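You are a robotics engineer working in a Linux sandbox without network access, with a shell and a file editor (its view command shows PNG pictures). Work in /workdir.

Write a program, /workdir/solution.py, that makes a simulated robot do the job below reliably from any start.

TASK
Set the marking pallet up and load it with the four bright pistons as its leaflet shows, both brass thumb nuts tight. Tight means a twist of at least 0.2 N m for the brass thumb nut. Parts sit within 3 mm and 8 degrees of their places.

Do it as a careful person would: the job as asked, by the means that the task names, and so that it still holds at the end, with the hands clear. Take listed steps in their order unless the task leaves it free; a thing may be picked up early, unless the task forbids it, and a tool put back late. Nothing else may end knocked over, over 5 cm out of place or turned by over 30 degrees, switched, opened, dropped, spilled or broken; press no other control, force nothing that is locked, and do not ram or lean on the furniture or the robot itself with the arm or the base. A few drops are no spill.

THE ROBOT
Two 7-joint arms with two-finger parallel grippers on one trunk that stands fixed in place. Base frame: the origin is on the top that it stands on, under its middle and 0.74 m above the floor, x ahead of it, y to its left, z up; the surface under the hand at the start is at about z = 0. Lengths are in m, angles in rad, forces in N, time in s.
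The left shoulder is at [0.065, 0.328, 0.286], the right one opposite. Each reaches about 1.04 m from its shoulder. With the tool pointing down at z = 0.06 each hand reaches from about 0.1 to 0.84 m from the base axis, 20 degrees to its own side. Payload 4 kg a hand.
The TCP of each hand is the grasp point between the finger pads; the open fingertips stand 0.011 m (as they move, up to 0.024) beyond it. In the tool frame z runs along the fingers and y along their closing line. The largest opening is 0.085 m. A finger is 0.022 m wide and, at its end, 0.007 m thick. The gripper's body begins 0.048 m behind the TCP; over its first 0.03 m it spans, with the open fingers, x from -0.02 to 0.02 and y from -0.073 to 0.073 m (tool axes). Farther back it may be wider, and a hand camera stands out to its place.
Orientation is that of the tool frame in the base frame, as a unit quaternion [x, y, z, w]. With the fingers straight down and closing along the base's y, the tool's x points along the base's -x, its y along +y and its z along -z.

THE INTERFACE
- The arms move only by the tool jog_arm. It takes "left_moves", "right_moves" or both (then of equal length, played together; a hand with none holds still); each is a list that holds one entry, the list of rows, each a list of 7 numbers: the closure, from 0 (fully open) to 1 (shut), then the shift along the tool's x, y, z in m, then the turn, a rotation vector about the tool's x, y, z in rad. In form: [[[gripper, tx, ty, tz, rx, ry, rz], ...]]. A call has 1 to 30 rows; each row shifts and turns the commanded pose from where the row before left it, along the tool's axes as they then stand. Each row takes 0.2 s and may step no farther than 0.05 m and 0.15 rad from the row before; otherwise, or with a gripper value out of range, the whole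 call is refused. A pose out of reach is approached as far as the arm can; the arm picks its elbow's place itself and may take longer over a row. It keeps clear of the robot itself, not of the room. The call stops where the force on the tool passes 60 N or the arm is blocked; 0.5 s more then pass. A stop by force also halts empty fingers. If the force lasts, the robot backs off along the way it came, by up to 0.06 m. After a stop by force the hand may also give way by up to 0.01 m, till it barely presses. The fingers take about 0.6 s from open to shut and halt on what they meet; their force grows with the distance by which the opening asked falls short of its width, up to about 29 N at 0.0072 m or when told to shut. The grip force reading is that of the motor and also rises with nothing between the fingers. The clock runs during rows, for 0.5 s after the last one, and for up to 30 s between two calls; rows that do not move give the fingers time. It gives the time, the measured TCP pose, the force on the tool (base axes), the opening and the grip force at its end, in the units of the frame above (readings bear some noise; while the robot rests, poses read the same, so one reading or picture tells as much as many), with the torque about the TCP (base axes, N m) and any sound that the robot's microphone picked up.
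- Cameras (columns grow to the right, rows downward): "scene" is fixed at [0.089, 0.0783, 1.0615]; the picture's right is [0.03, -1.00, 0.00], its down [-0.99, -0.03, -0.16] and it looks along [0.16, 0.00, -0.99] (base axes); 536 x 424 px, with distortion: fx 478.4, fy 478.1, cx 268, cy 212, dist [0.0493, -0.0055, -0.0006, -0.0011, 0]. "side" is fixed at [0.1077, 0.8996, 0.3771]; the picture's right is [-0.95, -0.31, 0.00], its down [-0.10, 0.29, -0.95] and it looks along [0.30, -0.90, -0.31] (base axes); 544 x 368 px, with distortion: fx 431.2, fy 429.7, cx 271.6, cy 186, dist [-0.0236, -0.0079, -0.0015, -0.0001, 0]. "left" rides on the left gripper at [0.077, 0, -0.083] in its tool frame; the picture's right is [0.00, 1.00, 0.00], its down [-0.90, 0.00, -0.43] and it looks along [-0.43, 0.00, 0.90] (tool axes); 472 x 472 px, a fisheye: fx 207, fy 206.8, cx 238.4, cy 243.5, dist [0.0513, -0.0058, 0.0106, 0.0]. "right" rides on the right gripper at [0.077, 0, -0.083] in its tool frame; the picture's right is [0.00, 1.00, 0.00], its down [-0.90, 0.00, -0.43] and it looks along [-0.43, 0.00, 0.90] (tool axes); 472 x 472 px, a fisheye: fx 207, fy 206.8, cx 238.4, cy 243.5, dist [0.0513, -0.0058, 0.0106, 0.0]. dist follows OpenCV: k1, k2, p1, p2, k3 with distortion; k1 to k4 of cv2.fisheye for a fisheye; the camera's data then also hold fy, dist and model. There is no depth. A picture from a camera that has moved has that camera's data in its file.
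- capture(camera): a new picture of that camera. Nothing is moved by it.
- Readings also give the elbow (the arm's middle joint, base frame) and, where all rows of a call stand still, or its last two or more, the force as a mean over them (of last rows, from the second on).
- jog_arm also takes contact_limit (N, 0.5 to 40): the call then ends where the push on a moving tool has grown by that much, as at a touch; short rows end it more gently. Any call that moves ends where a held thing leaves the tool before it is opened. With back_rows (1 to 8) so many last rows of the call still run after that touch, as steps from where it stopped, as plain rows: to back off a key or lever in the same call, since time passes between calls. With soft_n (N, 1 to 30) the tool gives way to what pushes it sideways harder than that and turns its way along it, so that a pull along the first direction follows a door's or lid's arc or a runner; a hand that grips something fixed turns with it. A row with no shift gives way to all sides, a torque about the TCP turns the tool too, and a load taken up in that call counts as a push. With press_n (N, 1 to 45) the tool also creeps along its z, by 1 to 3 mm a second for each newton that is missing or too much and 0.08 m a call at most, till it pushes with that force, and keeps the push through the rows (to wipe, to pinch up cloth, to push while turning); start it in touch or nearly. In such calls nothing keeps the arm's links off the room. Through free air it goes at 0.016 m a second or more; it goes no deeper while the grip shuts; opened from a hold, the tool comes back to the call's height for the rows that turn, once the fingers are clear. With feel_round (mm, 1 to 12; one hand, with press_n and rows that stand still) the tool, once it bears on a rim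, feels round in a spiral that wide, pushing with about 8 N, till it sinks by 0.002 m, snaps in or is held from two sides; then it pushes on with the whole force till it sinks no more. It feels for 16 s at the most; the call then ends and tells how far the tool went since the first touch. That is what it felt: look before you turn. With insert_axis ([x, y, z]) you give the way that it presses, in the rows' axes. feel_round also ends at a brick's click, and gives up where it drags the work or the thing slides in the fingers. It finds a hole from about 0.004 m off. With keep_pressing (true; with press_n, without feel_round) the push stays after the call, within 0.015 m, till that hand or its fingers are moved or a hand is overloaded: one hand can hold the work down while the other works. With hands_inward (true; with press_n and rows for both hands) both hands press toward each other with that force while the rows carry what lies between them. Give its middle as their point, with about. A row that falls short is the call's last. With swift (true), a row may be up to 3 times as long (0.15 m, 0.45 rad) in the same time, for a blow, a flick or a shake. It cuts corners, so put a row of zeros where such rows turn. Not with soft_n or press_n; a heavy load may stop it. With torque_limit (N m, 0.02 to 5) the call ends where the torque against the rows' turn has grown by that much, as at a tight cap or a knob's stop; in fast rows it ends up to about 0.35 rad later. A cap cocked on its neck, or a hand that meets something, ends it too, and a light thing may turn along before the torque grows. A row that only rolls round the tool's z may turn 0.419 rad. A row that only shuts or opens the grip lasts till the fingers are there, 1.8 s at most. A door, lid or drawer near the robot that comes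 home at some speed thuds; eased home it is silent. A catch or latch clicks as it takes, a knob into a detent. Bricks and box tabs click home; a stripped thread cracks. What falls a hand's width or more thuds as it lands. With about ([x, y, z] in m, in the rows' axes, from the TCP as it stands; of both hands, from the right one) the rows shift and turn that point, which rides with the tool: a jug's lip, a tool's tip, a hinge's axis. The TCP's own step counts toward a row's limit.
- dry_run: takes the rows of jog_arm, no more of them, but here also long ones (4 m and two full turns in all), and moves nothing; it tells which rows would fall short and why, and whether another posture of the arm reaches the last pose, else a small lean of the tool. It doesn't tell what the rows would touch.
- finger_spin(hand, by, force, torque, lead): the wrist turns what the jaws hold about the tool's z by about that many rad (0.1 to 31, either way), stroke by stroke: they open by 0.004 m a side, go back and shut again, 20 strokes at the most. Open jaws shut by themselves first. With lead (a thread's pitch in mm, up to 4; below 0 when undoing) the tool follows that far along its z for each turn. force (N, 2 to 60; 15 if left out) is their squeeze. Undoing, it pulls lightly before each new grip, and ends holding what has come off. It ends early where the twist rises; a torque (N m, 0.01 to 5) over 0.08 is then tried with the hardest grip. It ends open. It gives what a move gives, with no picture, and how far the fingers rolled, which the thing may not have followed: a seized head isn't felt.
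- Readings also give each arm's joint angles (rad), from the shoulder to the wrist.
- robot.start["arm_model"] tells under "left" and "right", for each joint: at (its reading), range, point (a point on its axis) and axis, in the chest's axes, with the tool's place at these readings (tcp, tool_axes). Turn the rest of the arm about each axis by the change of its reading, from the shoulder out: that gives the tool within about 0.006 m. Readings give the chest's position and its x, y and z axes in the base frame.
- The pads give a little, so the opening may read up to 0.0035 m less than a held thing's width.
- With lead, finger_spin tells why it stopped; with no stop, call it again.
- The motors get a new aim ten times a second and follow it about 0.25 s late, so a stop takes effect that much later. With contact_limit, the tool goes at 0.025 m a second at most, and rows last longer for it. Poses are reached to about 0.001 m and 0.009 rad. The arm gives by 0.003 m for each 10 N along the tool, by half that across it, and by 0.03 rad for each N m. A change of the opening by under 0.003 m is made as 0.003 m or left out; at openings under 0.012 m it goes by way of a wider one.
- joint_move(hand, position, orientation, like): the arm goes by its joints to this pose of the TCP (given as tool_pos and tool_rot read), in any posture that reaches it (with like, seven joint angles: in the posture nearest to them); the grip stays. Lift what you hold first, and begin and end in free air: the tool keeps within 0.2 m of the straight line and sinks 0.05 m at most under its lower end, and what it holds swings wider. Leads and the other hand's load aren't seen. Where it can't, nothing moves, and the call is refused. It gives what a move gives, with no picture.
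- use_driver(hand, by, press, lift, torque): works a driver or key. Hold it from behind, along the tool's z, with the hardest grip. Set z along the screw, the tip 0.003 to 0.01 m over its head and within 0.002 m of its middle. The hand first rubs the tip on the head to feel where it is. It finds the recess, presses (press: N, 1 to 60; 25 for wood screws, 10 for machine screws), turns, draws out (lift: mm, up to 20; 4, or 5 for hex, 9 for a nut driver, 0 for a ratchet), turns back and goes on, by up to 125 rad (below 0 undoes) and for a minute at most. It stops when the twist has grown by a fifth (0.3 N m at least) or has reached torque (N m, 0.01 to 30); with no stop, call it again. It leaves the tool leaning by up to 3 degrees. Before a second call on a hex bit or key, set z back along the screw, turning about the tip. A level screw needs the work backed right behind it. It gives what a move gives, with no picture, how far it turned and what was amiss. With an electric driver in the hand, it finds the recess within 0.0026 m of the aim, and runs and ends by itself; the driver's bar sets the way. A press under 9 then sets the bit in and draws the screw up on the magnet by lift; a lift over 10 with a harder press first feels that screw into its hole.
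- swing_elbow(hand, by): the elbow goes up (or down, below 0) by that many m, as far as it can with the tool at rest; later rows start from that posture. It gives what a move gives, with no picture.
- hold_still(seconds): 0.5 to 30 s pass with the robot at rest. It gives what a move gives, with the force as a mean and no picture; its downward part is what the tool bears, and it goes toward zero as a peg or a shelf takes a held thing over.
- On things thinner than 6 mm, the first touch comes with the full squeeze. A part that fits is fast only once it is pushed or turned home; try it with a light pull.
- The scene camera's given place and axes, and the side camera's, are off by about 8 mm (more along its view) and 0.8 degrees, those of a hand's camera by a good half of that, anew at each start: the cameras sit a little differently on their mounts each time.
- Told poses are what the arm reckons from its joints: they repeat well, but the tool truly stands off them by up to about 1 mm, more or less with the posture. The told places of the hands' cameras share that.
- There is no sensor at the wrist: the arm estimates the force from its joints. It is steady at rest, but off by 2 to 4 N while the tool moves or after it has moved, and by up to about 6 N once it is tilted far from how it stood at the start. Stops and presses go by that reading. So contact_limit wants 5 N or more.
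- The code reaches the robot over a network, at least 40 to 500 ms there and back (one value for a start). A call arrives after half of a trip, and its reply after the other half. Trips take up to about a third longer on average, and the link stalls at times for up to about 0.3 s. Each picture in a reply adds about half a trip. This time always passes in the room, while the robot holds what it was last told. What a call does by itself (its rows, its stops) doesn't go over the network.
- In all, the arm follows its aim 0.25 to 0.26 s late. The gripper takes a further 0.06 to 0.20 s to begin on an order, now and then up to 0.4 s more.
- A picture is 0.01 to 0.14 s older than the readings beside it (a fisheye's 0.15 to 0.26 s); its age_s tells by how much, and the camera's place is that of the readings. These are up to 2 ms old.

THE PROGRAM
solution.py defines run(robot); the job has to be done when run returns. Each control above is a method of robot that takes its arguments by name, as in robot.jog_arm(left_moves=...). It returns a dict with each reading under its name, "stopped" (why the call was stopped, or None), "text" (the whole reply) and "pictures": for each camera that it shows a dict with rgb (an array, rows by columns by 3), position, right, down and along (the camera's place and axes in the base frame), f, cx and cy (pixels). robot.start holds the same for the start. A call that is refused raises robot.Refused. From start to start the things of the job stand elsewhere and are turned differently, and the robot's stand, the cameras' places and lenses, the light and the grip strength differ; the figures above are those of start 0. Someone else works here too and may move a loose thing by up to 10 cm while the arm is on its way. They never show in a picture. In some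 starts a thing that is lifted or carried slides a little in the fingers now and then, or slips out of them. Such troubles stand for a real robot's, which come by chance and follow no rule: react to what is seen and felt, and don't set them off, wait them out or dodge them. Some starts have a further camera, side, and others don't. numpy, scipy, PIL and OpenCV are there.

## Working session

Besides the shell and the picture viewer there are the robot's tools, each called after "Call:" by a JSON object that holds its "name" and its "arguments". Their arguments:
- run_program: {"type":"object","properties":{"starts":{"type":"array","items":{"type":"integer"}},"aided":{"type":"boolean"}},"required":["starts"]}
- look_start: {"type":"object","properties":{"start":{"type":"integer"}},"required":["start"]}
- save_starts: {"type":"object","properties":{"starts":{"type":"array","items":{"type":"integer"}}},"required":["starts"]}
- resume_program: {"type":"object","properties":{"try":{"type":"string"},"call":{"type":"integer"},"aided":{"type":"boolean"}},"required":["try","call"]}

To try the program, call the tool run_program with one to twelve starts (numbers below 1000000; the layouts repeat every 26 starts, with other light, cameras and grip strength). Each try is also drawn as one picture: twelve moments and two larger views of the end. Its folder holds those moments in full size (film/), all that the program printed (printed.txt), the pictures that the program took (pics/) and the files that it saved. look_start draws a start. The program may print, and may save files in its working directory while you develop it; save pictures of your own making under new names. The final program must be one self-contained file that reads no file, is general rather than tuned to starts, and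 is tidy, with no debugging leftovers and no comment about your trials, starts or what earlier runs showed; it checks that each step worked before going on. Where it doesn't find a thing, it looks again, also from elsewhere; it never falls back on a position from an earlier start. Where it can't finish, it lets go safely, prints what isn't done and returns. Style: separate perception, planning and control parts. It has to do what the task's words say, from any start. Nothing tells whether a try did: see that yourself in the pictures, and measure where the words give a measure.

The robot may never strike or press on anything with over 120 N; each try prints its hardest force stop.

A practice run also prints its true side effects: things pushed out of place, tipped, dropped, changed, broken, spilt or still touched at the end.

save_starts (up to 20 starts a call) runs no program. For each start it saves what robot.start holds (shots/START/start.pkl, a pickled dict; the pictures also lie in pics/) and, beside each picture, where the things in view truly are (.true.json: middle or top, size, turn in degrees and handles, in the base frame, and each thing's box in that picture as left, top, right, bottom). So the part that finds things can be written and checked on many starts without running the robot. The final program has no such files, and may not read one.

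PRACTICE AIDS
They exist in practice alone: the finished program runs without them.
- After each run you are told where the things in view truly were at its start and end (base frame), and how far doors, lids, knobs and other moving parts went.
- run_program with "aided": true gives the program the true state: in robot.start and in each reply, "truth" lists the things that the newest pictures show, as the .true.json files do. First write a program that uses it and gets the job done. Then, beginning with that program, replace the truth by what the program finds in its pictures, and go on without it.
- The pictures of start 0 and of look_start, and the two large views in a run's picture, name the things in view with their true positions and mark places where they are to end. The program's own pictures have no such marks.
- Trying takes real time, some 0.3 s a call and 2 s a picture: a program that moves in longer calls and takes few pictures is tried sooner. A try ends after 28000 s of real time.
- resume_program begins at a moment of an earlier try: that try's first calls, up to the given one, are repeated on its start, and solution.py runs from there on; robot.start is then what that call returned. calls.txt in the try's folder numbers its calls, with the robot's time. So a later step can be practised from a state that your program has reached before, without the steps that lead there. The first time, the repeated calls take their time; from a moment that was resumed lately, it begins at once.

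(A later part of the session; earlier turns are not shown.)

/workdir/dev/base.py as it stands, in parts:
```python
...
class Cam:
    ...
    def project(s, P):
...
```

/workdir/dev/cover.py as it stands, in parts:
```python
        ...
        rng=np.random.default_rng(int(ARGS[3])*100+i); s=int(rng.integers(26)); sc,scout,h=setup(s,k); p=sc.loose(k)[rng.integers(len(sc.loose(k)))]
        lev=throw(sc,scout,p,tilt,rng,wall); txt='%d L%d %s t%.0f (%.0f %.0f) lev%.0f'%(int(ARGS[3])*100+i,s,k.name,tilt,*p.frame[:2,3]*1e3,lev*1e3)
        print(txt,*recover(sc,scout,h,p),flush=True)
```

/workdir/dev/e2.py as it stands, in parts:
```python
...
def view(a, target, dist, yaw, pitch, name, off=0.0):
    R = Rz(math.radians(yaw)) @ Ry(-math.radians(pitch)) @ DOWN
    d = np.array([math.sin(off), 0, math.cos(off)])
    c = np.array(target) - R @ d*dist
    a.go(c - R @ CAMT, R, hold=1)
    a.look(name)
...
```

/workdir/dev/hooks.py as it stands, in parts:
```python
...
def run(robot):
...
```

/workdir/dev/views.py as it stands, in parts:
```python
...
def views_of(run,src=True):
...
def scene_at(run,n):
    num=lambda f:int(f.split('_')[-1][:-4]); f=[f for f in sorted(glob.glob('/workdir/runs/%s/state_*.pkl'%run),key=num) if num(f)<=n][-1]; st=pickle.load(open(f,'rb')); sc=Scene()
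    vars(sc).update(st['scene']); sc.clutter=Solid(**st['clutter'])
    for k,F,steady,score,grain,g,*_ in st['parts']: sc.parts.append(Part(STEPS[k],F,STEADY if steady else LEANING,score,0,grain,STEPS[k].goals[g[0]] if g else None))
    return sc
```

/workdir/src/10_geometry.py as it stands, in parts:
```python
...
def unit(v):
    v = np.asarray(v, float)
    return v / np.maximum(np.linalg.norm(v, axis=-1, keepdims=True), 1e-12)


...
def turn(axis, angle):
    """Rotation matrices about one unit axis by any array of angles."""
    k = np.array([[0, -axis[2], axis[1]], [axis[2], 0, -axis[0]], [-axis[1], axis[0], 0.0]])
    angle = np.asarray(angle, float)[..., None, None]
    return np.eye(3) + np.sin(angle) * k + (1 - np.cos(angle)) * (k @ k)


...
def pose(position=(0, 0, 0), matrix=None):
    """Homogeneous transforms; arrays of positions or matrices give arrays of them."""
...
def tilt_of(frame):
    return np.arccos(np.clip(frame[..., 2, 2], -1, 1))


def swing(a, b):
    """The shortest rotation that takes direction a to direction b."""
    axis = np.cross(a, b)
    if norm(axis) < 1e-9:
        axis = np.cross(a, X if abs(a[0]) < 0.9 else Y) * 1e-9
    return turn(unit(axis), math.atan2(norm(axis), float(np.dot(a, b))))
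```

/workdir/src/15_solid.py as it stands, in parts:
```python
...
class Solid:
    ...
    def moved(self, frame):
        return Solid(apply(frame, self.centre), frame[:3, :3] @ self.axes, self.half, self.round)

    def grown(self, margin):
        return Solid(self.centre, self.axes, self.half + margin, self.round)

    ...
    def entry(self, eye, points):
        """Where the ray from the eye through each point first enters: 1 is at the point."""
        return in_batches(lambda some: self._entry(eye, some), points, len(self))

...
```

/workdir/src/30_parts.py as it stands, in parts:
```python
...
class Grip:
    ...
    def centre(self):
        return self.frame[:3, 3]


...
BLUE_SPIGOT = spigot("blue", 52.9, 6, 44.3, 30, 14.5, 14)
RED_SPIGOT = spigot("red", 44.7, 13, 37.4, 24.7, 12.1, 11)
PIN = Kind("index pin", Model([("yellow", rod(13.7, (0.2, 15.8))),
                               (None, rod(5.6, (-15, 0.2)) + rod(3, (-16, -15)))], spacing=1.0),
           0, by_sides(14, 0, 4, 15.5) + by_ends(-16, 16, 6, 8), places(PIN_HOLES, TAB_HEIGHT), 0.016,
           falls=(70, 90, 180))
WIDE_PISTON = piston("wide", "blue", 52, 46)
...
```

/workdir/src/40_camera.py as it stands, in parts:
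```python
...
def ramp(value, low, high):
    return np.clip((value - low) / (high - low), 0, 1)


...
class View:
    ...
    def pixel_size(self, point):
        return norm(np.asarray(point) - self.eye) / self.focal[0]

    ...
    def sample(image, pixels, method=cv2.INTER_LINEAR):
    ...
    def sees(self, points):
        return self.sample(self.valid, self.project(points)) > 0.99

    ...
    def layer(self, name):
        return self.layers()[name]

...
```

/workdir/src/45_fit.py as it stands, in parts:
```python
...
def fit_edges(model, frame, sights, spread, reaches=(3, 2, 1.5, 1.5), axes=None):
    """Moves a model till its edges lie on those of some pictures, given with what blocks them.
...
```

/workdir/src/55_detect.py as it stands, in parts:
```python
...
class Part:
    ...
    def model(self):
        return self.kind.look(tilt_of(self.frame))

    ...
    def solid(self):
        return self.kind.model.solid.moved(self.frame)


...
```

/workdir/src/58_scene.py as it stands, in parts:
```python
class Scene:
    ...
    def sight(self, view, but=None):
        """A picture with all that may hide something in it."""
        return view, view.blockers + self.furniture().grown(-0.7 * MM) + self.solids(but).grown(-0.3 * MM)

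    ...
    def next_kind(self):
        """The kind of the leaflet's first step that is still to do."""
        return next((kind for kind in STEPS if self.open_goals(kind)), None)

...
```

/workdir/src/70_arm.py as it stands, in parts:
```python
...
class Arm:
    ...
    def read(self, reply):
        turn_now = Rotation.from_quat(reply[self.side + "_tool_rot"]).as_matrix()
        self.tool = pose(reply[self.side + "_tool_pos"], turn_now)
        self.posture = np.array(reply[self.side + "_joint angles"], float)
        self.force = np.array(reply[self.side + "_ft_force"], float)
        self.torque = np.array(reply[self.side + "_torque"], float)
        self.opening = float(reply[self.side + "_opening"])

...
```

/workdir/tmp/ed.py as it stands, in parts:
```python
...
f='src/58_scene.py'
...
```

View /workdir/tmp/p.png

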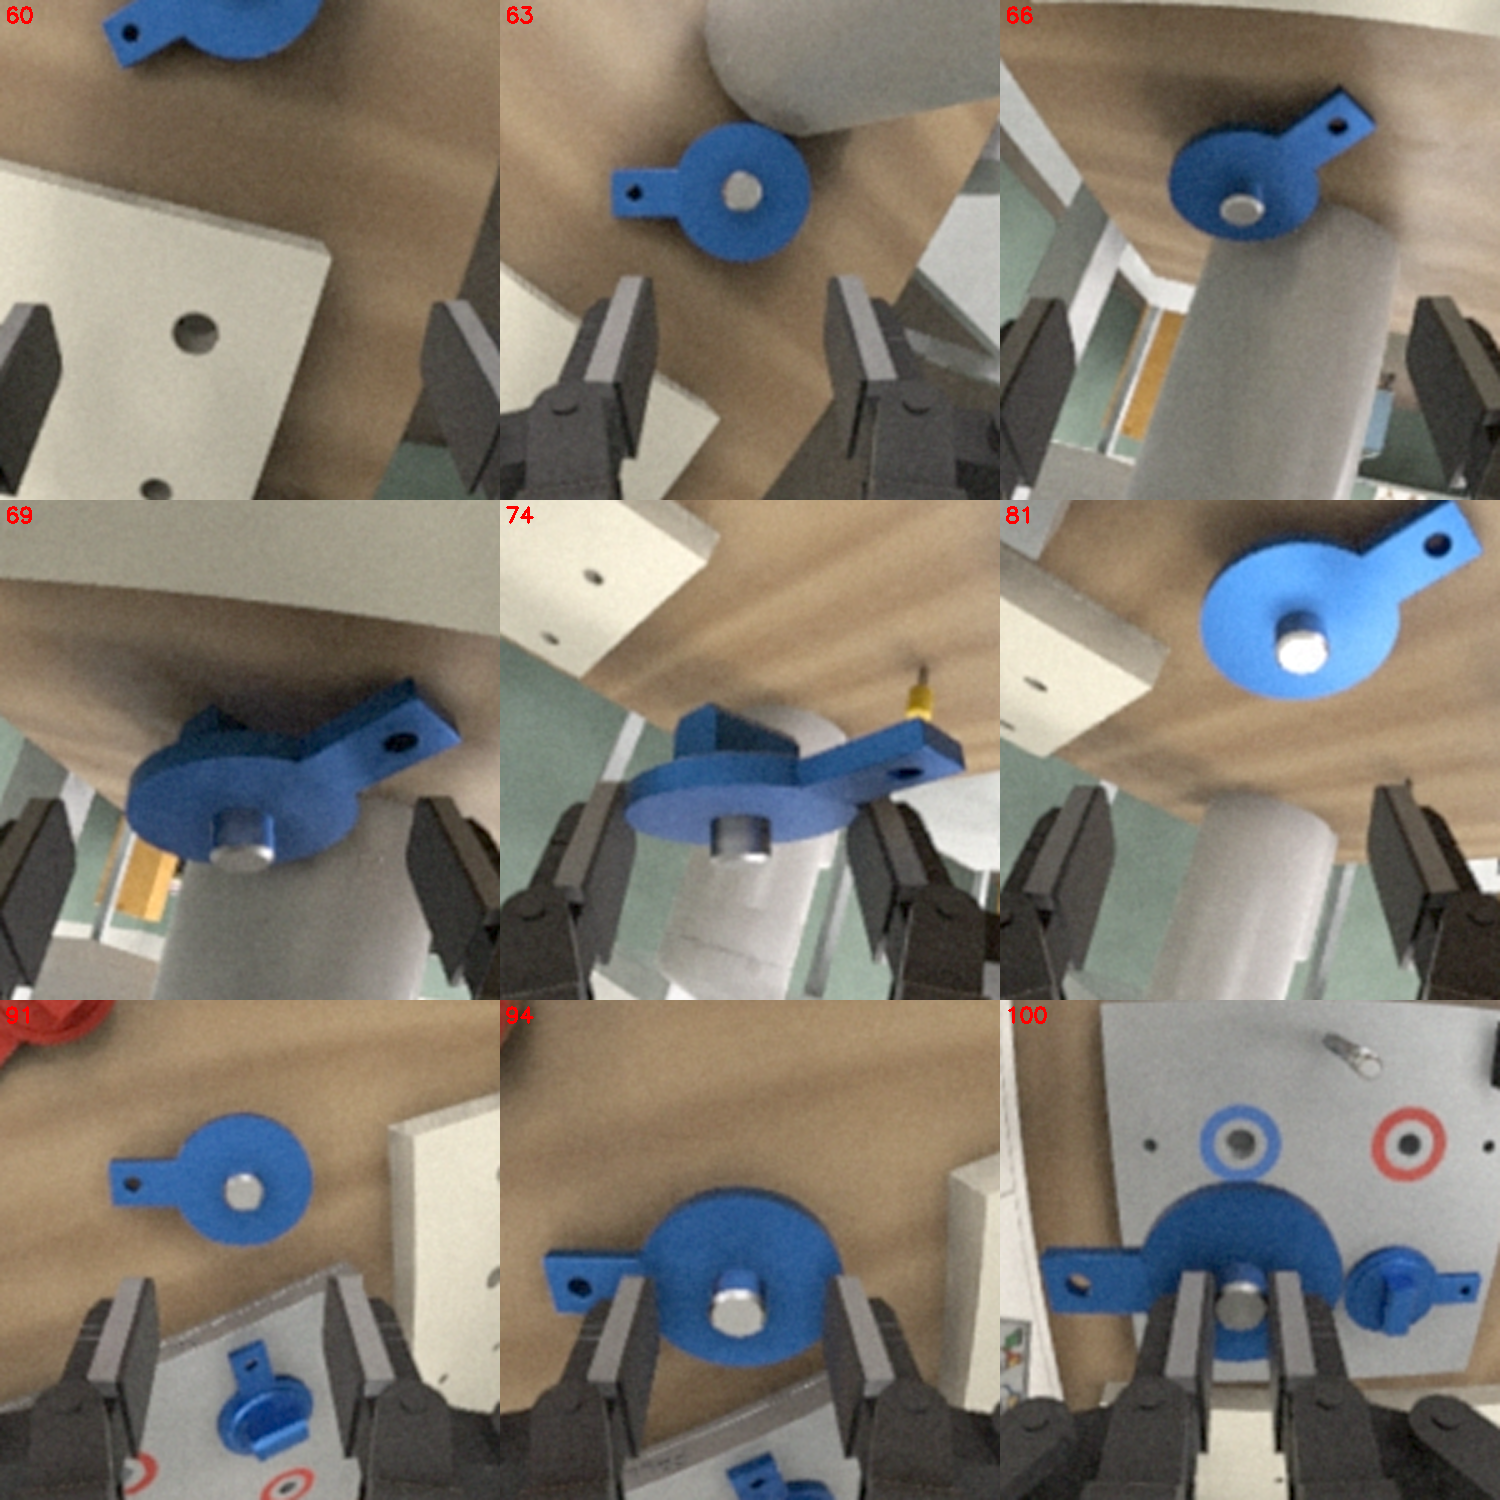

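```bash
cd /workdir && cat src/30_parts.py
```

```text
# ======================================================================================
# Models of the parts (sizes in mm; a part's origin is the middle of the face it seats on)
# ======================================================================================


class Mark:
    """A circle on a face; the named colour layer is higher inside it (sign 1) or outside (-1)."""

    def __init__(self, diameter, centre, layer="shade", sign=1, normal=Z, spacing=2.0):
        self.layer, self.sign, self.normal = layer, sign, np.asarray(normal, float)
        self.points, self.tangents = circle(
            diameter * MM / 2, np.array(centre) * MM, self.normal, spacing * MM)


class Model:
    """A thing as the cameras see it: (colour, solid) pairs, the most striking first, and marks.

    It is spotted by its first colour, unless another is named. Its bulk takes up room but has
    edges too faint to be looked for.
    """

    def __init__(self, paints, marks=(), spacing=1.5, bulk=Solid(), colour=None):
        self.paints, self.marks, self.spacing, self.bulk = paints, list(marks), spacing * MM, bulk
        self.colour, self.blob = colour or paints[0][0], paints[0][1]
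        painted = joined(solid for _, solid in paints)
        self.solid, self.creases = bulk + painted, painted.creases(self.spacing)
        self.hull = self.solid.hull().reshape(-1, 3)
        self.middle = self.blob.centre[0]
        self.radius = norm(self.hull - self.middle).max()
        self.blob_radius = norm(self.blob.hull() - self.middle).max()


@dataclass(eq=False)
class Grip:
    """Two faces that the pads can squeeze. Its frame lies midway between them, with y across."""

    frame: np.ndarray
    width: float
    length: float    # along its x; 0 if the part is round there
    height: float
    cost: float = 0.0
    pitches: tuple = (0, 8, 15, 22, 30, 40, 50, 60, 72, 90, 110, 122, 135, 155, 180)

    @property
    def centre(self):
        return self.frame[:3, 3]


def by_sides(width, length, low, high, yaw=0.0, **options):
    frame = flat_pose(0, 0, (low + high) / 2 * MM, math.radians(yaw))
    return [Grip(frame, width * MM, length * MM, (high - low) * MM, **options)]


def by_handle(width, length, low, high):
    """A flat handle is best held by its faces, but can be by its edges too."""
    return by_sides(width, length, low, high) + by_sides(length, width, low, high, 90, cost=3.0)


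def by_ends(low, high, length, height, yaw=0.0, radius=0.0, pitches=(0,)):
    """A part that lies along something may leave room for the fingers only at its ends, or at a rim."""
    frames = (flat_pose(0, 0, (low + high) / 2 * MM, math.radians(yaw))
              @ pose(matrix=turn(X, [-np.pi / 2, np.pi / 2])) @ pose(radius * MM * Z))
    return [Grip(frame, (high - low) * MM, length * MM, height * MM, 6.0, pitches) for frame in frames]


@dataclass(eq=False)
class Kind:
    """A kind of part: how it looks and lies, where it is gripped and where it belongs."""

    name: str
    model: Model
    symmetry: int    # how many turns about its z look alike; 0 for any
    grips: list      # the usual one first
    goals: list      # its places, in the pallet's axes
    entry: float     # how far above its place it meets what takes it
    leans: tuple = ()            # the tilts at which it can lie, nearly upright
    falls: tuple = (90,)         # and fallen over
    proud: float = 0.0           # how far above its place it comes to rest when it is let down
    looks: tuple = ()            # how it looks lying and overturned, if that differs

    @property
    def width(self):
        return self.grips[0].width

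    @property
    def is_round(self):
        return self.grips[0].length == 0

    @property
    def attitudes(self):
        """Its tilts, in groups within which one model shows it."""
        falls = [(tilt,) for tilt in self.falls] if self.looks else [self.falls] * bool(self.falls)
        return [(0,) + self.leans] + falls

    def look(self, tilt):
        return (self.model, *self.looks)[round(2 * tilt / np.pi)] if self.looks else self.model

    def twin(self, frame, near, any_turn=False):
        """A pose turned about its own axis, as far as that makes no difference, to be near another."""
        yaw = yaw_of(inverse(frame) @ near)
        if self.symmetry and not any_turn:
            yaw -= wrap(yaw, 2 * np.pi / self.symmetry)
        return frame @ flat_pose(0, 0, 0, yaw)

    def mismatch(self, a, b, any_turn=False):
        """Distance and angle between two poses of this kind, but for its symmetry."""
        middle = pose(self.model.middle)
        return gap(self.twin(a, b, any_turn) @ middle, b @ middle)


PALLET_TOP, KIT_TOP = 0.018, 0.020
SEATS = {"blue": [(-40, -40), (40, 40)], "red": [(40, -40), (-40, 40)]}
PIN_HOLES = [(x, y) for y in (-82, 82) for x in (-40, 40)]
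STUDS = [(-88, 0), (88, 0)]
SOCKET = (86, -84)
STUD_HEIGHT, TAB_HEIGHT, CROWN_HEIGHT, SLEEVE_HEIGHT, MASK_HEIGHT = 72, 6, 52, 52.5, 3
TAB_HOLE = (0, -42, TAB_HEIGHT - 0.2)
THREAD_PITCH, TIGHT = 1.25, 0.2
GROOVES = np.array([0.646, 0.75, 0.854])    # on a piston, as shares of its height
TIPPING = 60                                # the tilt from which a spigot still rights itself


def places(points, height):
    """Upright poses on the pallet, each with its -y toward the pallet's nearer long side."""
    return [flat_pose(x * MM, y * MM, height * MM, np.pi if y > 0 else 0.0) for x, y in points]


def socket(x, y):
    return "shade", block((x - 15.3, x + 15.3), (y - 6.35, y + 6.35), (0, 11.7))


def kit_model():
    pegs = joined(rod(8, (0, 20), x, -74.9) for x in (24.3, 72.3)) + joined(rod(8, (0, 12), x, -122.5) for x in (16, 72))
    return Model([("paper", block((-98, 98), (-145, 145), (-20, 0))), socket(-55.6, -95)], spacing=8, bulk=pegs)


def pallet_model():
    marks = [Mark(6.4, (x, y, 0)) for x, y in PIN_HOLES]
    for colour, hole in (("blue", 14.4), ("red", 11.4)):
        for x, y in SEATS[colour]:
            marks += [Mark(37.6, (x, y, 0.4), colour, spacing=3), Mark(hole, (x, y, 0), spacing=3),
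                      Mark(24.1, (x, y, 0.4), colour, -1, spacing=3)]
    return Model([("grey", block((-106, 106), (-100.2, 100.2), (-0.1, 0))), socket(*SOCKET),
                  (None, joined(rod(7.8, (0, STUD_HEIGHT - 1.3), x, y) for x, y in STUDS))], marks, 4,
                 bulk=block((-106, 106), (-100.2, 100.2), (-18, -0.1)))


def spigot(colour, disc, height, step, blade, width, stub):
    body = (rod(disc, (0, height - 0.2)) + rod(step, (height - 0.2, height + 4.8))
            + block((-blade / 2, blade / 2), (-width / 2, width / 2), (height + 4.8, height + 17.9))
            + block((-8.75, 8.75), (-50.8, -15), (0, TAB_HEIGHT - 0.2)))
    model = Model([(colour, body), (None, rod(stub, (-10, 0)))], [Mark(6.4, TAB_HOLE, None)])
    grips = by_handle(width + 0.3, blade, height + 6.8, height + 17)
    for yaw in (45, 90, 135):
        grips += by_ends(0, height + 4.8, 16, 6, yaw, step / 2 - 3, (0, 22))
    for yaw in (45, 68, 90, 112, 135):
        grips += by_sides(disc, 0, 0, height, yaw, cost=6.0, pitches=(72, 90, 110, 122, 135, 155, 180))
    return Kind(colour + " spigot", model, 1, grips, places(SEATS[colour], 0), 0.010,
                leans=(13, 24, 35), falls=(TIPPING, 100, 160, 180))


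def piston(name, colour, diameter, height):
    """Standing, its side mirrors the bench and only its upper end is silver; lying, all of it is."""
    scale, body = diameter / 52, rod(diameter - 0.55, (0, height - 0.1))
    crown, skirt = (rod(diameter - 0.55, (low, low + 0.1)) for low in (height - 0.1, -0.1))
    bowl, hollow = Mark(27.5 * scale, (0, 0, height), None), Mark(diameter - 6, (0, 0, -0.1), normal=-Z, spacing=4)
    bores = [Mark(14 * scale, (0, side * 24 * scale, 19.5 * scale), normal=side * Y) for side in (-1, 1)]
    model = Model([("silver", crown), (None, body)], [bowl] + bores)
    looks = Model([("silver", body)], [bowl]), Model([("silver", skirt), (None, body)], [hollow])
    grips = (by_sides(diameter, 0, height - 17, height - 1) + by_sides(diameter, 0, 1, height - 17, cost=3.0)
             + by_ends(0, height, 20, 26))
    return Kind(name + " piston", model, 2, grips, places(SEATS[colour], CROWN_HEIGHT - height), 0.018,
                falls=(90, 180), looks=looks)


def mask_plate():
    holes = [(44, SEATS["blue"]), (36, SEATS["red"]), (9, STUDS)]
    marks = [Mark(size, (x, y, MASK_HEIGHT), "slate", -1, spacing=3) for size, spots in holes for x, y in spots]
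    model = Model([("yellow", block((-20, 20), (-5.8, 5.8), (MASK_HEIGHT, 25))),
                   ("slate", block((-102, 102), (-72, 72), (0, MASK_HEIGHT)))], marks, 3)
    return Kind("mask plate", model, 2, by_handle(12, 40, 7, 24), places([(0, 0)], SLEEVE_HEIGHT),
                (STUD_HEIGHT - SLEEVE_HEIGHT) * MM, leans=(8, 18), falls=())


PALLET, KIT = pallet_model(), kit_model()
LEAFLET_SLOPE = pose(4.5 * MM * Z, turn(Y, math.radians(30)))
LEAFLET = Model([("paper", block((0, 3), (-210, 210), (0, 312)).moved(LEAFLET_SLOPE))], spacing=10)
LEAFLET_STAND = block((-2, 160), (-215, 215), (-3, 315)).moved(LEAFLET_SLOPE)

BLUE_SPIGOT = spigot("blue", 52.9, 6, 44.3, 30, 14.5, 14)
RED_SPIGOT = spigot("red", 44.7, 13, 37.4, 24.7, 12.1, 11)
PIN = Kind("index pin", Model([("yellow", rod(13.7, (0.2, 15.8))),
                               (None, rod(5.6, (-15, 0.2)) + rod(3, (-16, -15)))], spacing=1.0),
           0, by_sides(14, 0, 4, 15.5) + by_ends(-16, 16, 6, 8), places(PIN_HOLES, TAB_HEIGHT), 0.016,
           falls=(70, 90, 180))
WIDE_PISTON = piston("wide", "blue", 52, 46)
NARROW_PISTON = piston("narrow", "red", 44, 39)
KEY = Kind("key", Model([("green", block((-11.7, 11.7), (-3, 3), (0, 39.5)))]),
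           2, by_handle(6, 23.4, 22, 37) + by_sides(23.4, 6, 1, 22, 90, cost=6.0) + by_ends(0, 39.5, 20, 6),
           places([SOCKET], 0), 0.012)
SLEEVE = Kind("spacer sleeve",
              Model([("slate", rod(17.6, (0, SLEEVE_HEIGHT)))], [Mark(8.9, (0, 0, SLEEVE_HEIGHT))], colour="dark"),
              0, by_sides(17.4, 0, 33, 52) + by_sides(17.4, 0, 1, 33, cost=3.0) + by_ends(0, SLEEVE_HEIGHT, 14, 14),
              places(STUDS, 0), STUD_HEIGHT * MM)
MASK = mask_plate()
NUT = Kind("thumb nut", Model([("yellow", rod(26.4, (6.3, 17))), (None, rod(14, (0, 6.3)))],
                              [Mark(8, (0, 0, 17)), Mark(8, (0, 0, 0), normal=-Z)]),
           0, by_sides(26.4, 0, 7, 16.5) + by_ends(0, 17, 12, 14), places(STUDS, SLEEVE_HEIGHT + MASK_HEIGHT),
           (STUD_HEIGHT - SLEEVE_HEIGHT - MASK_HEIGHT) * MM, falls=(45, 90, 180), proud=0.007)
SPIGOTS, PISTONS, SLENDER = (BLUE_SPIGOT, RED_SPIGOT), (WIDE_PISTON, NARROW_PISTON), (PIN, KEY, SLEEVE)
STEPS = (BLUE_SPIGOT, RED_SPIGOT, PIN, WIDE_PISTON, NARROW_PISTON, KEY, SLEEVE, MASK, NUT)
```

```bash
cd /workdir && cat src/40_camera.py src/45_fit.py; sed -n 1,160p src/15_solid.py | grep -n "def \|\"\"\"" 
```

```text
# ======================================================================================
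# Perception: cameras and colours
# ======================================================================================


BRIGHT = ("red", "blue", "yellow", "green")
LAYERS = BRIGHT + ("grey", "silver", "shade", "slate", "dark", "wood", "paper")
EDGE_NOISE, KEPT = 0.5, 10


def ramp(value, low, high):
    return np.clip((value - low) / (high - low), 0, 1)


@functools.lru_cache(maxsize=None)
def image_circle(shape, centre):
    rows, columns = np.indices(shape)
    return (np.hypot(columns - centre[0], rows - centre[1]) <= min(shape) / 2 + 3).astype(np.float32)


class View:
    """One picture with its camera's place and lens; what is worked out from it is kept only for a while."""

    def __init__(self, picture, blockers):
        self.blockers, self.trust = blockers, 0.2
        self.bytes = np.array(picture["rgb"], np.uint8)
        left, _, right = np.linalg.svd(
            np.array([picture["right"], picture["down"], picture["along"]], float).T)
        self.told = pose(picture["position"], left @ right)
        self.frame = self.told
        self.focal = np.array([picture["f"], picture.get("fy", picture["f"])], float)
        self.centre = np.array([picture["cx"], picture["cy"]], float)
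        self.dist = np.zeros(5)
        self.dist[:len(picture.get("dist", []))] = picture.get("dist", [])
        self.fisheye = picture.get("model") == "fisheye"
        shape = self.bytes.shape[:2]
        self.valid = image_circle(shape, tuple(self.centre)) if self.fisheye else np.ones(shape, np.float32)

    @property
    def eye(self):
        return self.frame[:3, 3]

    def lens(self, local):
        """Pixels of points that are given in the camera's axes."""
        x, y, z = np.moveaxis(local, -1, 0)
        k = self.dist
        if self.fisheye:
            radius = np.hypot(x, y) + 1e-12
            angle = np.arctan2(radius, z)
            t = angle * angle
            scale = angle * (1 + t * (k[0] + t * (k[1] + t * (k[2] + t * k[3])))) / radius
            a, b = x * scale, y * scale
        else:
            z = np.maximum(z, 1e-3)
            x, y = np.clip(x / z, -1.5, 1.5), np.clip(y / z, -1.5, 1.5)
            t = x * x + y * y
            scale = 1 + t * (k[0] + t * (k[1] + t * k[4]))
            a = x * scale + 2 * k[2] * x * y + k[3] * (t + 2 * x * x)
            b = y * scale + k[2] * (t + 2 * y * y) + 2 * k[3] * x * y
        return np.stack([a, b], axis=-1) * self.focal + self.centre

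    def project(self, points):
        return self.lens((np.asarray(points, float) - self.eye) @ self.frame[:3, :3])

    def rays(self, pixels):
        seen = (np.asarray(pixels, float) - self.centre) / self.focal
        guess = seen.copy()
        for _ in range(12):
            if self.fisheye:
                angle = norm(guess)[..., None]
                local = np.concatenate([unit(guess) * np.sin(angle), np.cos(angle)], axis=-1)
            else:
                local = unit(np.concatenate([guess, np.ones_like(guess[..., :1])], axis=-1))
            guess = guess + 0.7 * (seen - (self.lens(local) - self.centre) / self.focal)
        return local @ self.frame[:3, :3].T

    def on_level(self, pixels, height):
        """Where the rays of these pixels meet a level plane."""
        rays = self.rays(pixels)
        return self.eye + rays * ((height - self.eye[2]) / np.minimum(rays[..., 2:], -1e-3))

    def pixel_size(self, point):
        return norm(np.asarray(point) - self.eye) / self.focal[0]

    @staticmethod
    def sample(image, pixels, method=cv2.INTER_LINEAR):
        pixels = np.asarray(pixels, np.float32)
        flat = pixels.reshape(-1, 2)
        width = min(len(flat), 4096)
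        if not width:
            return np.zeros(pixels.shape[:-1] + image.shape[2:], image.dtype)
        padded = np.resize(flat, (-(-len(flat) // width), width, 2))
        values = cv2.remap(image, padded, None, method, borderMode=cv2.BORDER_CONSTANT)
        values = values.reshape((-1,) + image.shape[2:])[:len(flat)]
        return values.reshape(pixels.shape[:-1] + image.shape[2:])

    def sees(self, points):
        return self.sample(self.valid, self.project(points)) > 0.99

    def covered_by(self, solid):
        """Which pixels show a solid, with a small rim."""
        rows, columns = np.mgrid[1.5:self.valid.shape[0]:4, 1.5:self.valid.shape[1]:4]
        hit = solid.entry(self.eye, self.eye + self.rays(np.stack([columns, rows], axis=-1))) < 2
        hit = cv2.resize(hit.astype(np.float32), self.valid.shape[::-1])
        return (cv2.dilate(hit, np.ones((5, 5))) > 0.1).astype(np.float32)

    @functools.lru_cache(maxsize=KEPT)
    def unblocked(self):
        """Which pixels show the room and not the robot."""
        return self.valid * (1 - self.covered_by(self.blockers.grown(3 * MM)))

    def layer(self, name):
        return self.layers()[name]

    @functools.lru_cache(maxsize=KEPT)
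    def layers(self):
        """How much each pixel looks like each colour; shade and slate only count as differences."""
        rgb = self.bytes.astype(np.float32)
        red, green, blue = np.moveaxis(np.log(cv2.GaussianBlur(rgb, (0, 0), 0.6) + 4), -1, 0)
        warm, gold, light = red - green, green - blue, np.maximum(np.maximum(red, green), blue)
        grey = ramp(np.abs(warm + gold), 0.34, 0.16) * ramp(np.abs(warm), 0.22, 0.1)
        wood = ramp(warm, 0.06, 0.11) * ramp(warm, 0.4, 0.3) * ramp(gold, 0.08, 0.14) * ramp(gold, 0.5, 0.4)
        lit = (wood > 0.9) & (self.valid > 0)
        light -= np.percentile(light[lit], 75) if lit.any() else light.mean()
        return {
            "rgb": rgb,
            "red": ramp(warm, 0.35, 0.75) * ramp(gold - warm, 0.1, -0.1),
            "blue": ramp(-warm - gold, 0.3, 0.7) * ramp(gold, -0.05, -0.2),
            "yellow": ramp(gold, 0.45, 0.85) * ramp(gold - warm, 0.1, 0.3) * ramp(warm, -0.2, -0.05),
            "green": ramp(np.minimum(-warm, gold), 0.12, 0.32),
            "grey": grey * ramp(light, -0.75, -0.45),
            "silver": grey * ramp(light, -0.52, -0.28),
            "shade": -1.2 * light,
            "slate": 0.6 * grey - light,
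            "dark": grey * ramp(light, -0.2, -0.5),
            "wood": wood * ramp(light, -0.75, -0.5),
            "paper": ramp(warm, 0.13, 0.08) * ramp(np.abs(gold), 0.3, 0.22) * ramp(light, -0.1, 0.15),
        }
CREASE, ANY_EDGE = -2, -1


@dataclass
class Edges:
    """Edges of a model as found in one picture."""

    points: np.ndarray
    slopes: np.ndarray
    offsets: np.ndarray
    found: np.ndarray
    weights: np.ndarray

    def jacobian(self, anchor):
        """Pixels that each edge moves per shift along and turn about the anchor's axes."""
        lever = np.cross(self.points - anchor[:3, 3], self.slopes)
        return np.hstack([self.slopes @ anchor[:3, :3], lever @ anchor[:3, :3]])

    def hits(self):
        return self.found * np.exp(-0.5 * (self.offsets / 0.9) ** 2)

    def support(self):
        return np.sum(self.hits() * self.weights) / (self.weights.sum() + 1)


def visible_edges(view, model, frame, blockers):
    """The model's edge points in sight, their normals, and which colour layer falls across each."""
    eye = apply(inverse(frame), view.eye)
    points, tangents = (np.concatenate(p) for p in zip(model.creases, model.solid.flanks(eye, model.spacing)))
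    normals = unit(np.cross(tangents, points - eye))
    probe = 1.5 * normals * (norm(points - eye) / view.focal[0])[:, None]
    layers = np.full(len(points), CREASE)
    for colour, solid in model.paints[::-1]:
        if colour:
            on_it = np.abs(solid.distance(points)) < 0.05 * MM
            behind, ahead = (np.isfinite(solid.entry(eye, points + s * probe)) for s in (-1, 1))
            outline = on_it & (behind != ahead)
            normals[outline & ahead] *= -1
            layers[outline] = LAYERS.index(colour)
    for mark in model.marks:
        facing = unit(eye - mark.points) @ mark.normal > 0.3
        outward = np.cross(mark.tangents, mark.normal)[facing] * mark.sign
        across = unit(np.cross(mark.tangents, mark.points - eye))[facing]
        across *= np.sign(np.sum(across * outward, axis=1))[:, None]
        points, normals = np.vstack([points, mark.points[facing]]), np.vstack([normals, across])
        layers = np.append(layers, np.full(len(across), LAYERS.index(mark.layer) if mark.layer else ANY_EDGE))
    free = model.solid.grown(-0.02 * MM).entry(eye, points) > 1
    points, normals, layers = apply(frame, points[free]), normals[free] @ frame[:3, :3].T, layers[free]
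    size = view.pixel_size(points)[:, None]
    free = view.sees(points)
    for side in (-1.5, 1.5):
        free &= blockers.entry(view.eye, points + side * size * normals) > 1
    return points[free], normals[free], layers[free]


def find_edges(view, model, frame, blockers, reach):
    """Searches across each of the model's edges, as far as reach pixels, for the real one.

    An edge with the wrong colour behind it counts less but still counts, for gloss and shade hide colours.
    """
    points, normals, layers = visible_edges(view, model, frame, blockers)
    if not len(points):
        return Edges(points, normals, *np.zeros((3, 0)))
    pixels = view.project(points)
    along = unit(view.project(points + 1e-5 * np.cross(normals, unit(points - view.eye))) - pixels)
    across = along[:, ::-1] * [1, -1]
    scale = np.sum((view.project(points + 1e-5 * normals) - pixels) * across, axis=1) / 1e-5
    across *= np.sign(scale)[:, None]
    steps = np.arange(-math.ceil(reach * 3) - 4, math.ceil(reach * 3) + 5) / 3
    track = pixels[:, None] + steps[:, None] * across[:, None]
    colour = sum(view.sample(view.layer("rgb"), track + s * along[:, None], cv2.INTER_CUBIC) for s in (-0.7, 0.7))
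    contrast = norm(colour[:, 5:-1] - colour[:, 1:-5]) / 2
    gate = np.full(contrast.shape, 1.0)
    for index in set(layers[layers >= 0]):
        level = view.sample(view.layer(LAYERS[index]), track[layers == index])
        gate[layers == index] = np.clip((level[:, :-6] - level[:, 6:]) / 0.25, 0.3, 1)
    steps = steps[3:-3]
    left, peak, right = contrast[:, :-2], contrast[:, 1:-1], contrast[:, 2:]
    strength = np.where((peak >= left) & (peak > right), peak * gate[:, 1:-1], 0)
    best = np.argmax(np.sqrt(strength) * np.exp(-0.5 * (steps[1:-1] / reach) ** 2), axis=1)
    left, peak, right, strength, gate = (v[np.arange(len(best)), best]
                                         for v in (left, peak, right, strength, gate[:, 1:-1]))
    offsets = steps[best + 1] + np.clip((left - right) / (left - 2 * peak + right - 1e-6), -1, 1) / 6
    dimness = np.clip(200 / (colour.mean(axis=(1, 2)) + 1), 1, 1.8)
    found = ramp(strength * dimness, 5, 17) * (0.65 + 0.35 * gate)
    return Edges(points, normals * np.abs(scale)[:, None], offsets, found, np.where(layers == CREASE, 0.35, 1))


def robust_step(jacobian, offsets, weights, spread, pull, scale):
    """The step that best explains the offsets, against a prior that pulls it back to -pull."""
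    step = np.zeros(len(spread))
    for width in (2 * scale, scale, scale, scale):
        share = weights / (1 + ((offsets - jacobian @ step) / width) ** 2) ** 2 / EDGE_NOISE ** 2
        information = (jacobian.T * share) @ jacobian + np.diag(spread ** -2.0)
        step = np.linalg.solve(information, jacobian.T @ (share * offsets) - pull / spread ** 2)
    return step


def twist(step):
    return pose(step[:3], rotation(step[3:]))


@dataclass
class Fit:
    """A pose found from edges; for each picture, the share that agree and how many were in sight."""

    frame: np.ndarray
    supports: list
    counts: list

    @property
    def support(self):
        return np.dot(self.supports, self.counts) / (sum(self.counts) + 1e-9)


def fit_edges(model, frame, sights, spread, reaches=(3, 2, 1.5, 1.5), axes=None):
    """Moves a model till its edges lie on those of some pictures, given with what blocks them.

    spread is the prior's standard deviation (mm and degrees) along and about the given axes; each
    round searches as many pixels as its reach, and with no round the pose is only judged.
    """
    spread = np.concatenate([np.array(spread[:3]) * MM, np.radians(spread[3:])]) + 1e-7
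    anchor = pose(apply(frame, model.middle), np.eye(3) if axes is None else axes)
    total = np.zeros(6)
    edges = [] if reaches else [find_edges(view, model, frame, blockers, 1.5) for view, blockers in sights]
    for reach in reaches:
        edges = [find_edges(view, model, frame, blockers, reach) for view, blockers in sights]
        weights = np.concatenate([e.found * e.weights for e in edges])
        step = robust_step(np.vstack([e.jacobian(anchor) for e in edges]),
                           np.concatenate([e.offsets for e in edges]), weights, spread, total, reach / 2)
        frame = anchor @ twist(step) @ inverse(anchor) @ frame
        for e in edges:
            e.offsets -= e.jacobian(anchor) @ step
        anchor[:3, 3] = apply(frame, model.middle)
        total += step
    return Fit(frame, [e.support() for e in edges], [e.weights.sum() for e in edges])
3:    """A body made of blocks and rods, each with its own axes; a rod lies along its own z."""
10:    def __len__(self):
13:    def __add__(self, other):
16:    def __getitem__(self, which):
19:    def moved(self, frame):
22:    def grown(self, margin):
25:    def around(self, points, margin):
26:        """The pieces that may come within a margin of any of the points."""
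32:    def _local(self, points):
33:        """The three coordinates of the points in each piece's own axes."""
37:    def distances(self, points):
38:        """Signed distance of each point from each piece."""
46:    def distance(self, points):
49:    def entry(self, eye, points):
50:        """Where the ray from the eye through each point first enters: 1 is at the point."""
53:    def _entry(self, eye, points):
68:    def hull(self):
69:        """Points round both ends of each piece."""
77:    def balls(self, grain):
78:        """Balls (x, y, z, radius) that fill the pieces; none is smaller than the grain."""
90:    def creases(self, spacing):
91:        """Points along all sharp edges, and the edges' directions there."""
103:    def flanks(self, eye, spacing):
104:        """Points and directions along the lines where the eye's rays graze the rods."""
116:def in_batches(function, points, pieces):
117:    """One value for each point, worked out for so many at a time that little memory is needed."""
124:def circle(radius, centre, normal, spacing):
130:def line(a, b, spacing):
136:def piece(centre, half, is_round=False, axes=None):
141:def block(x, y, z):
142:    """A block from its extents along the three axes, in mm."""
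147:def rod(diameter, z, x=0.0, y=0.0):
148:    """An upright rod from its diameter and its extent in height, in mm."""
153:def bar(a, b, radius):
154:    """A rod from one point to another, in m."""
159:def joined(solids):
```

```bash
cd /workdir && cat dev/seatedbench.py; ls runs | tail -n 45 | tr '\n' ' '; cat dev/drop.py
```

```text
"""python3 dev/seatedbench.py out run...: scores of seated parts in the let-go and inspection pictures"""
import sys; exec(open('/workdir/dev/views.py').read())
def shaft_support(frame, view, blockers):
    edges = find_edges(view, PIN.model, frame, blockers, 1.5)
    on_shaft = apply(inverse(frame), edges.points)[:, 2] < -MM
    return edges.hits()[on_shaft].sum() / (on_shaft.sum() + 3)
out=open(sys.argv[1],'w')
for run_ in sys.argv[2:]:
    with contextlib.redirect_stdout(io.StringIO()):
        V=views_of(run_); L=open('/workdir/runs/%s/printed.txt'%run_).read().split('\n')
        states=sorted(int(f.split('_')[-1][:-4]) for f in glob.glob('/workdir/runs/%s/state_*.pkl'%run_))
        ins=[]; last=None; mode=0
        for l in L:
            if l.startswith('== INSPECT'): mode=2
            m=re.match(r'  #(\d+) capture',l)
            if m:
                last=int(m.group(1))
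                if mode: ins.append((last,'insp',None)); mode-=1
            if l.startswith('     seated'): ins.append((last,'let',np.array([float(x) for x in re.search(r'\((.*?)\)',l).group(1).split()])*1e-3))
        for n,what,at in ins:
            later=[s for s in states if s>=n]
            if n not in V or not later: continue
            sc=scene_at(run_,later[0]); v=V[n]
            for p in sc.parts:
                if p.goal is None or p.kind in PISTONS or at is not None and norm(p.frame[:3,3]-at)>.004: continue
                if what=='insp' and not sc.in_sight(v,p): continue
                s=sc.sight(v,p); fit=fit_edges(p.kind.model,p.frame,[s],SEATED,(4,3,2,1.5))
                o,F=match_outlines(v,p.kind.model,fit.frame[None],s[1],sc.lookalikes(p.kind.model.colour,p))
                sh=shaft_support(fit.frame@pose(2*PIN.model.middle,turn(X,np.pi)),*s) if p.kind is PIN else 0
                print(run_,n,what,p.kind.name.replace(' ','_'),'%.0f,%.0f'%tuple(p.frame[:2,3]*1e3),'%.2f %.2f %.1f %.2f'%(fit.support,o[0],norm((F[0]-fit.frame)[:3,3])*1e3,sh),file=out,flush=True)
021_start6 021_start8 021_start9 022_start13 022_start19 022_start4 022_start6 023_start18 023_start2 023_start25 023_start5 023_start9 024_start9 025_start0 025_start1 025_start3 025_start7 026_start7 027_start1 028_start34 028_start36 028_start37 028_start38 029_start52 029_start53 029_start55 029_start59 029_start60 030_start62 030_start63 030_start64 030_start66 030_start67 031_start68 031_start69 031_start72 031_start73 031_start74 032_start73 033_start73 034_start100 034_start75 034_start76 034_start82 034_start99 

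# ---------------- dev test: opens the fingers now and then after a lift, to practise picking up fallen parts ----------------
QUOTA = {BLUE_SPIGOT: 1, RED_SPIGOT: 1, PIN: 2, WIDE_PISTON: 1, NARROW_PISTON: 1, KEY: 1, SLEEVE: 1, MASK: 1, NUT: 2}
_take = Handler.take
def take(h, part):
    if 'rng' not in DEV: DEV['rng'] = np.random.default_rng(int(abs(h.scene.pallet[0, 3]) * 1e7) + DEV.get('seed', 0))
    rng, kind, fresh = DEV['rng'], part.kind, not part.fallen and DEV.get('just') is not part.kind
    targets = _take(h, part)
    DEV['just'] = None
    if QUOTA[kind] and fresh:
        QUOTA[kind] -= 1; DEV['just'] = kind
        arm = h.scout.arm
        way = unit((h.scene.pallet - arm.tool)[:3, 3] * [1, 1, 0]) * rng.uniform(0, 0.05) + rng.normal(0, 0.004, 3) - rng.uniform(0, 0.03) * Z
        arm.jog(shifted(arm.aim, way) @ pose(matrix=rotation(rng.normal(0, 0.06, 3))), contact_limit=12)
        print('== DROP', kind.name, show(arm.tool @ arm.hold))
        arm.set_opening(arm.opening + 0.006); arm.set_opening(0)
        DEV['refund'] = 1
        h.scout.check_load(arm)
    return targets
Handler.take = take
GIVEN_UP = []
_open = Scene.open_goals
Scene.open_goals = lambda sc, kind: [] if kind in GIVEN_UP else _open(sc, kind)
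def work(j):
    tries = {kind: 12 + 2 * len(kind.goals) for kind in STEPS}
    while kind := j.scene.next_kind():
        if not tries[kind]:
            print('== GIVE UP', kind.name); GIVEN_UP.append(kind)
            if kind in SPIGOTS or kind in (SLEEVE, MASK): return
            continue
        tries[kind] -= 1
        try:
            j.advance(kind)
            if not j.scene.open_goals(kind): j.scout.inspect()
        except Trouble as trouble:
            print(trouble); j.free_hands()
        tries[kind] += DEV.pop('refund', 0)
Job.work = work
```

```bash
cd /workdir && cat > dev/blem.py <<'EOF'
"""python3 dev/blem.py out run...: off-colour area of spigots and pins as believed and flipped"""
import sys; exec(open('/workdir/dev/views.py').read())
def off_colour(view, model, frame, blockers):
    blob, bare = (solid.moved(frame) for _, solid in model.paints)
    rim, across = 1.0 * view.pixel_size(blob.centre[0]), swing(-Z, unit(blob.centre[0] - view.eye))[:, :2].T
    steps = np.linspace(-1, 1, 31) * blob.half[0].max()
    cells = blob.centre[0] + steps[:, None, None] * across[1] + steps[:, None] * across[0]
    member = view.sample(view.layer(model.colour), view.project(cells))
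    known = view.sees(cells) & (blockers.entry(view.eye, cells) > 1)
    coloured, steel = (a.grown(-rim).entry(view.eye, cells) < b.grown(rim).entry(view.eye, cells) for a, b in ((blob, bare), (bare, blob)))
    k = (steps[1] - steps[0]) ** 2 / (np.pi * bare.half[0, 0] ** 2)
    return k * np.sum(known * coloured * ramp(member, .5, .2)), k * np.sum(known * steel * ramp(member, .5, .8)), k * np.sum(known*coloured), k * np.sum(known*steel)
out=open(sys.argv[1],'w')
for run_ in sys.argv[2:]:
    with contextlib.redirect_stdout(io.StringIO()):
        V=views_of(run_)
        states=sorted(int(f.split('_')[-1][:-4]) for f in glob.glob('/workdir/runs/%s/state_*.pkl'%run_))
        for n,v in V.items():
            if n<states[0]: continue
            sc=scene_at(run_,n)
            if sc.next_kind() not in (BLUE_SPIGOT,RED_SPIGOT,PIN,WIDE_PISTON): continue
            for p in sc.parts:
                if p.kind not in (BLUE_SPIGOT,RED_SPIGOT,PIN) or v.pixel_size(p.middle)>1.3e-3 or not v.sees(p.middle): continue
                s=sc.sight(v,p)
                if s[1].entry(v.eye,p.middle)<1: continue
                fit=fit_edges(p.kind.model,p.frame,[s],p.spread,(4,3,2,1.5))
                if fit.support<.6: continue
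                m=p.kind.model; G=fit.frame@pose(2*m.middle,turn(Y,np.pi))
                a=off_colour(v,m,fit.frame,s[1]); b=off_colour(v,m,G,s[1])
                print(run_,n,p.kind.name.replace(' ','_'),'%.0f,%.0f'%tuple(p.frame[:2,3]*1e3),'%.0f %d %.2f %.2f'%(np.degrees(tilt_of(p.frame)),p.goal is not None,v.pixel_size(p.middle)*1e3,fit.support),*('%.2f'%x for x in a+b),'%.0f %.0f'%tuple(v.project(p.middle)),file=out,flush=True)
EOF
export OMP_NUM_THREADS=1 OPENBLAS_NUM_THREADS=1
(time python3 dev/blem.py tmp/b1 034_start100 034_start82 034_start75 031_start68 031_start72 030_start62 030_start64 029_start52 028_start34 > /dev/null) 2>&1 | tail -n 5 &
python3 dev/blem.py tmp/b2 034_start76 034_start99 031_start69 031_start74 030_start63 030_start66 029_start55 028_start36 028_start37 >/dev/null; wait; wc -l tmp/b1 tmp/b2
cat > tmp/b.py <<'EOF'
import numpy as np
R=[l.split() for f in ('tmp/b1','tmp/b2') for l in open(f)]
for k in ('blue_spigot','red_spigot','index_pin'):
  for name,sel in (('seated',lambda r:r[5]=='1'),('up',lambda r:r[5]=='0' and float(r[4])<40),('fallen',lambda r:r[5]=='0' and float(r[4])>=40)):
    A=np.array([[float(x) for x in r[8:16]] for r in R if r[2]==k and sel(r)])
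    if not len(A): continue
    print(k,name,len(A))
    print('   own a',np.percentile(A[:,0],[50,90,98,100]).round(2),'b',np.percentile(A[:,1],[50,90,98,100]).round(2),' flipped a',np.percentile(A[:,4],[2,10,50]).round(2),'b',np.percentile(A[:,5],[2,10,50]).round(2))
EOF
python3 tmp/b.py
```

```text
real	1m31.574s
user	1m27.122s
sys	0m1.398s
  1842 tmp/b1
  2020 tmp/b2
  3862 total
blue_spigot seated 1006
   own a [0.   0.06 0.56 6.9 ] b [0. 0. 0. 0.]  flipped a [0. 0. 0.] b [0.65 0.85 0.93]
blue_spigot up 96
   own a [0.01 0.22 0.49 1.46] b [0. 0. 0. 0.]  flipped a [0. 0. 0.] b [0.3  0.82 1.01]
blue_spigot fallen 36
   own a [0.08 0.12 1.31 1.5 ] b [0.17 0.4  0.41 0.42]  flipped a [0.12 1.28 1.79] b [0. 0. 0.]
red_spigot seated 823
   own a [0.   0.04 1.48 7.57] b [0. 0. 0. 0.]  flipped a [0. 0. 0.] b [0.28 0.85 0.96]
red_spigot up 153
   own a [0.   0.1  0.56 1.24] b [0. 0. 0. 0.]  flipped a [0.   0.   0.02] b [0.1  0.82 1.03]
index_pin seated 1055
   own a [0.06 0.99 1.78 5.  ] b [0. 0. 0. 0.]  flipped a [0.   0.   0.05] b [0.   0.11 0.76]
index_pin up 588
   own a [0.   0.06 1.26 2.16] b [0. 0. 0. 0.]  flipped a [0. 0. 0.] b [0.   0.07 0.65]
index_pin fallen 105
   own a [0.03 1.82 2.56 2.58] b [0.1  0.57 0.7  0.87]  flipped a [0.   0.   0.56] b [0. 0. 0.]
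```

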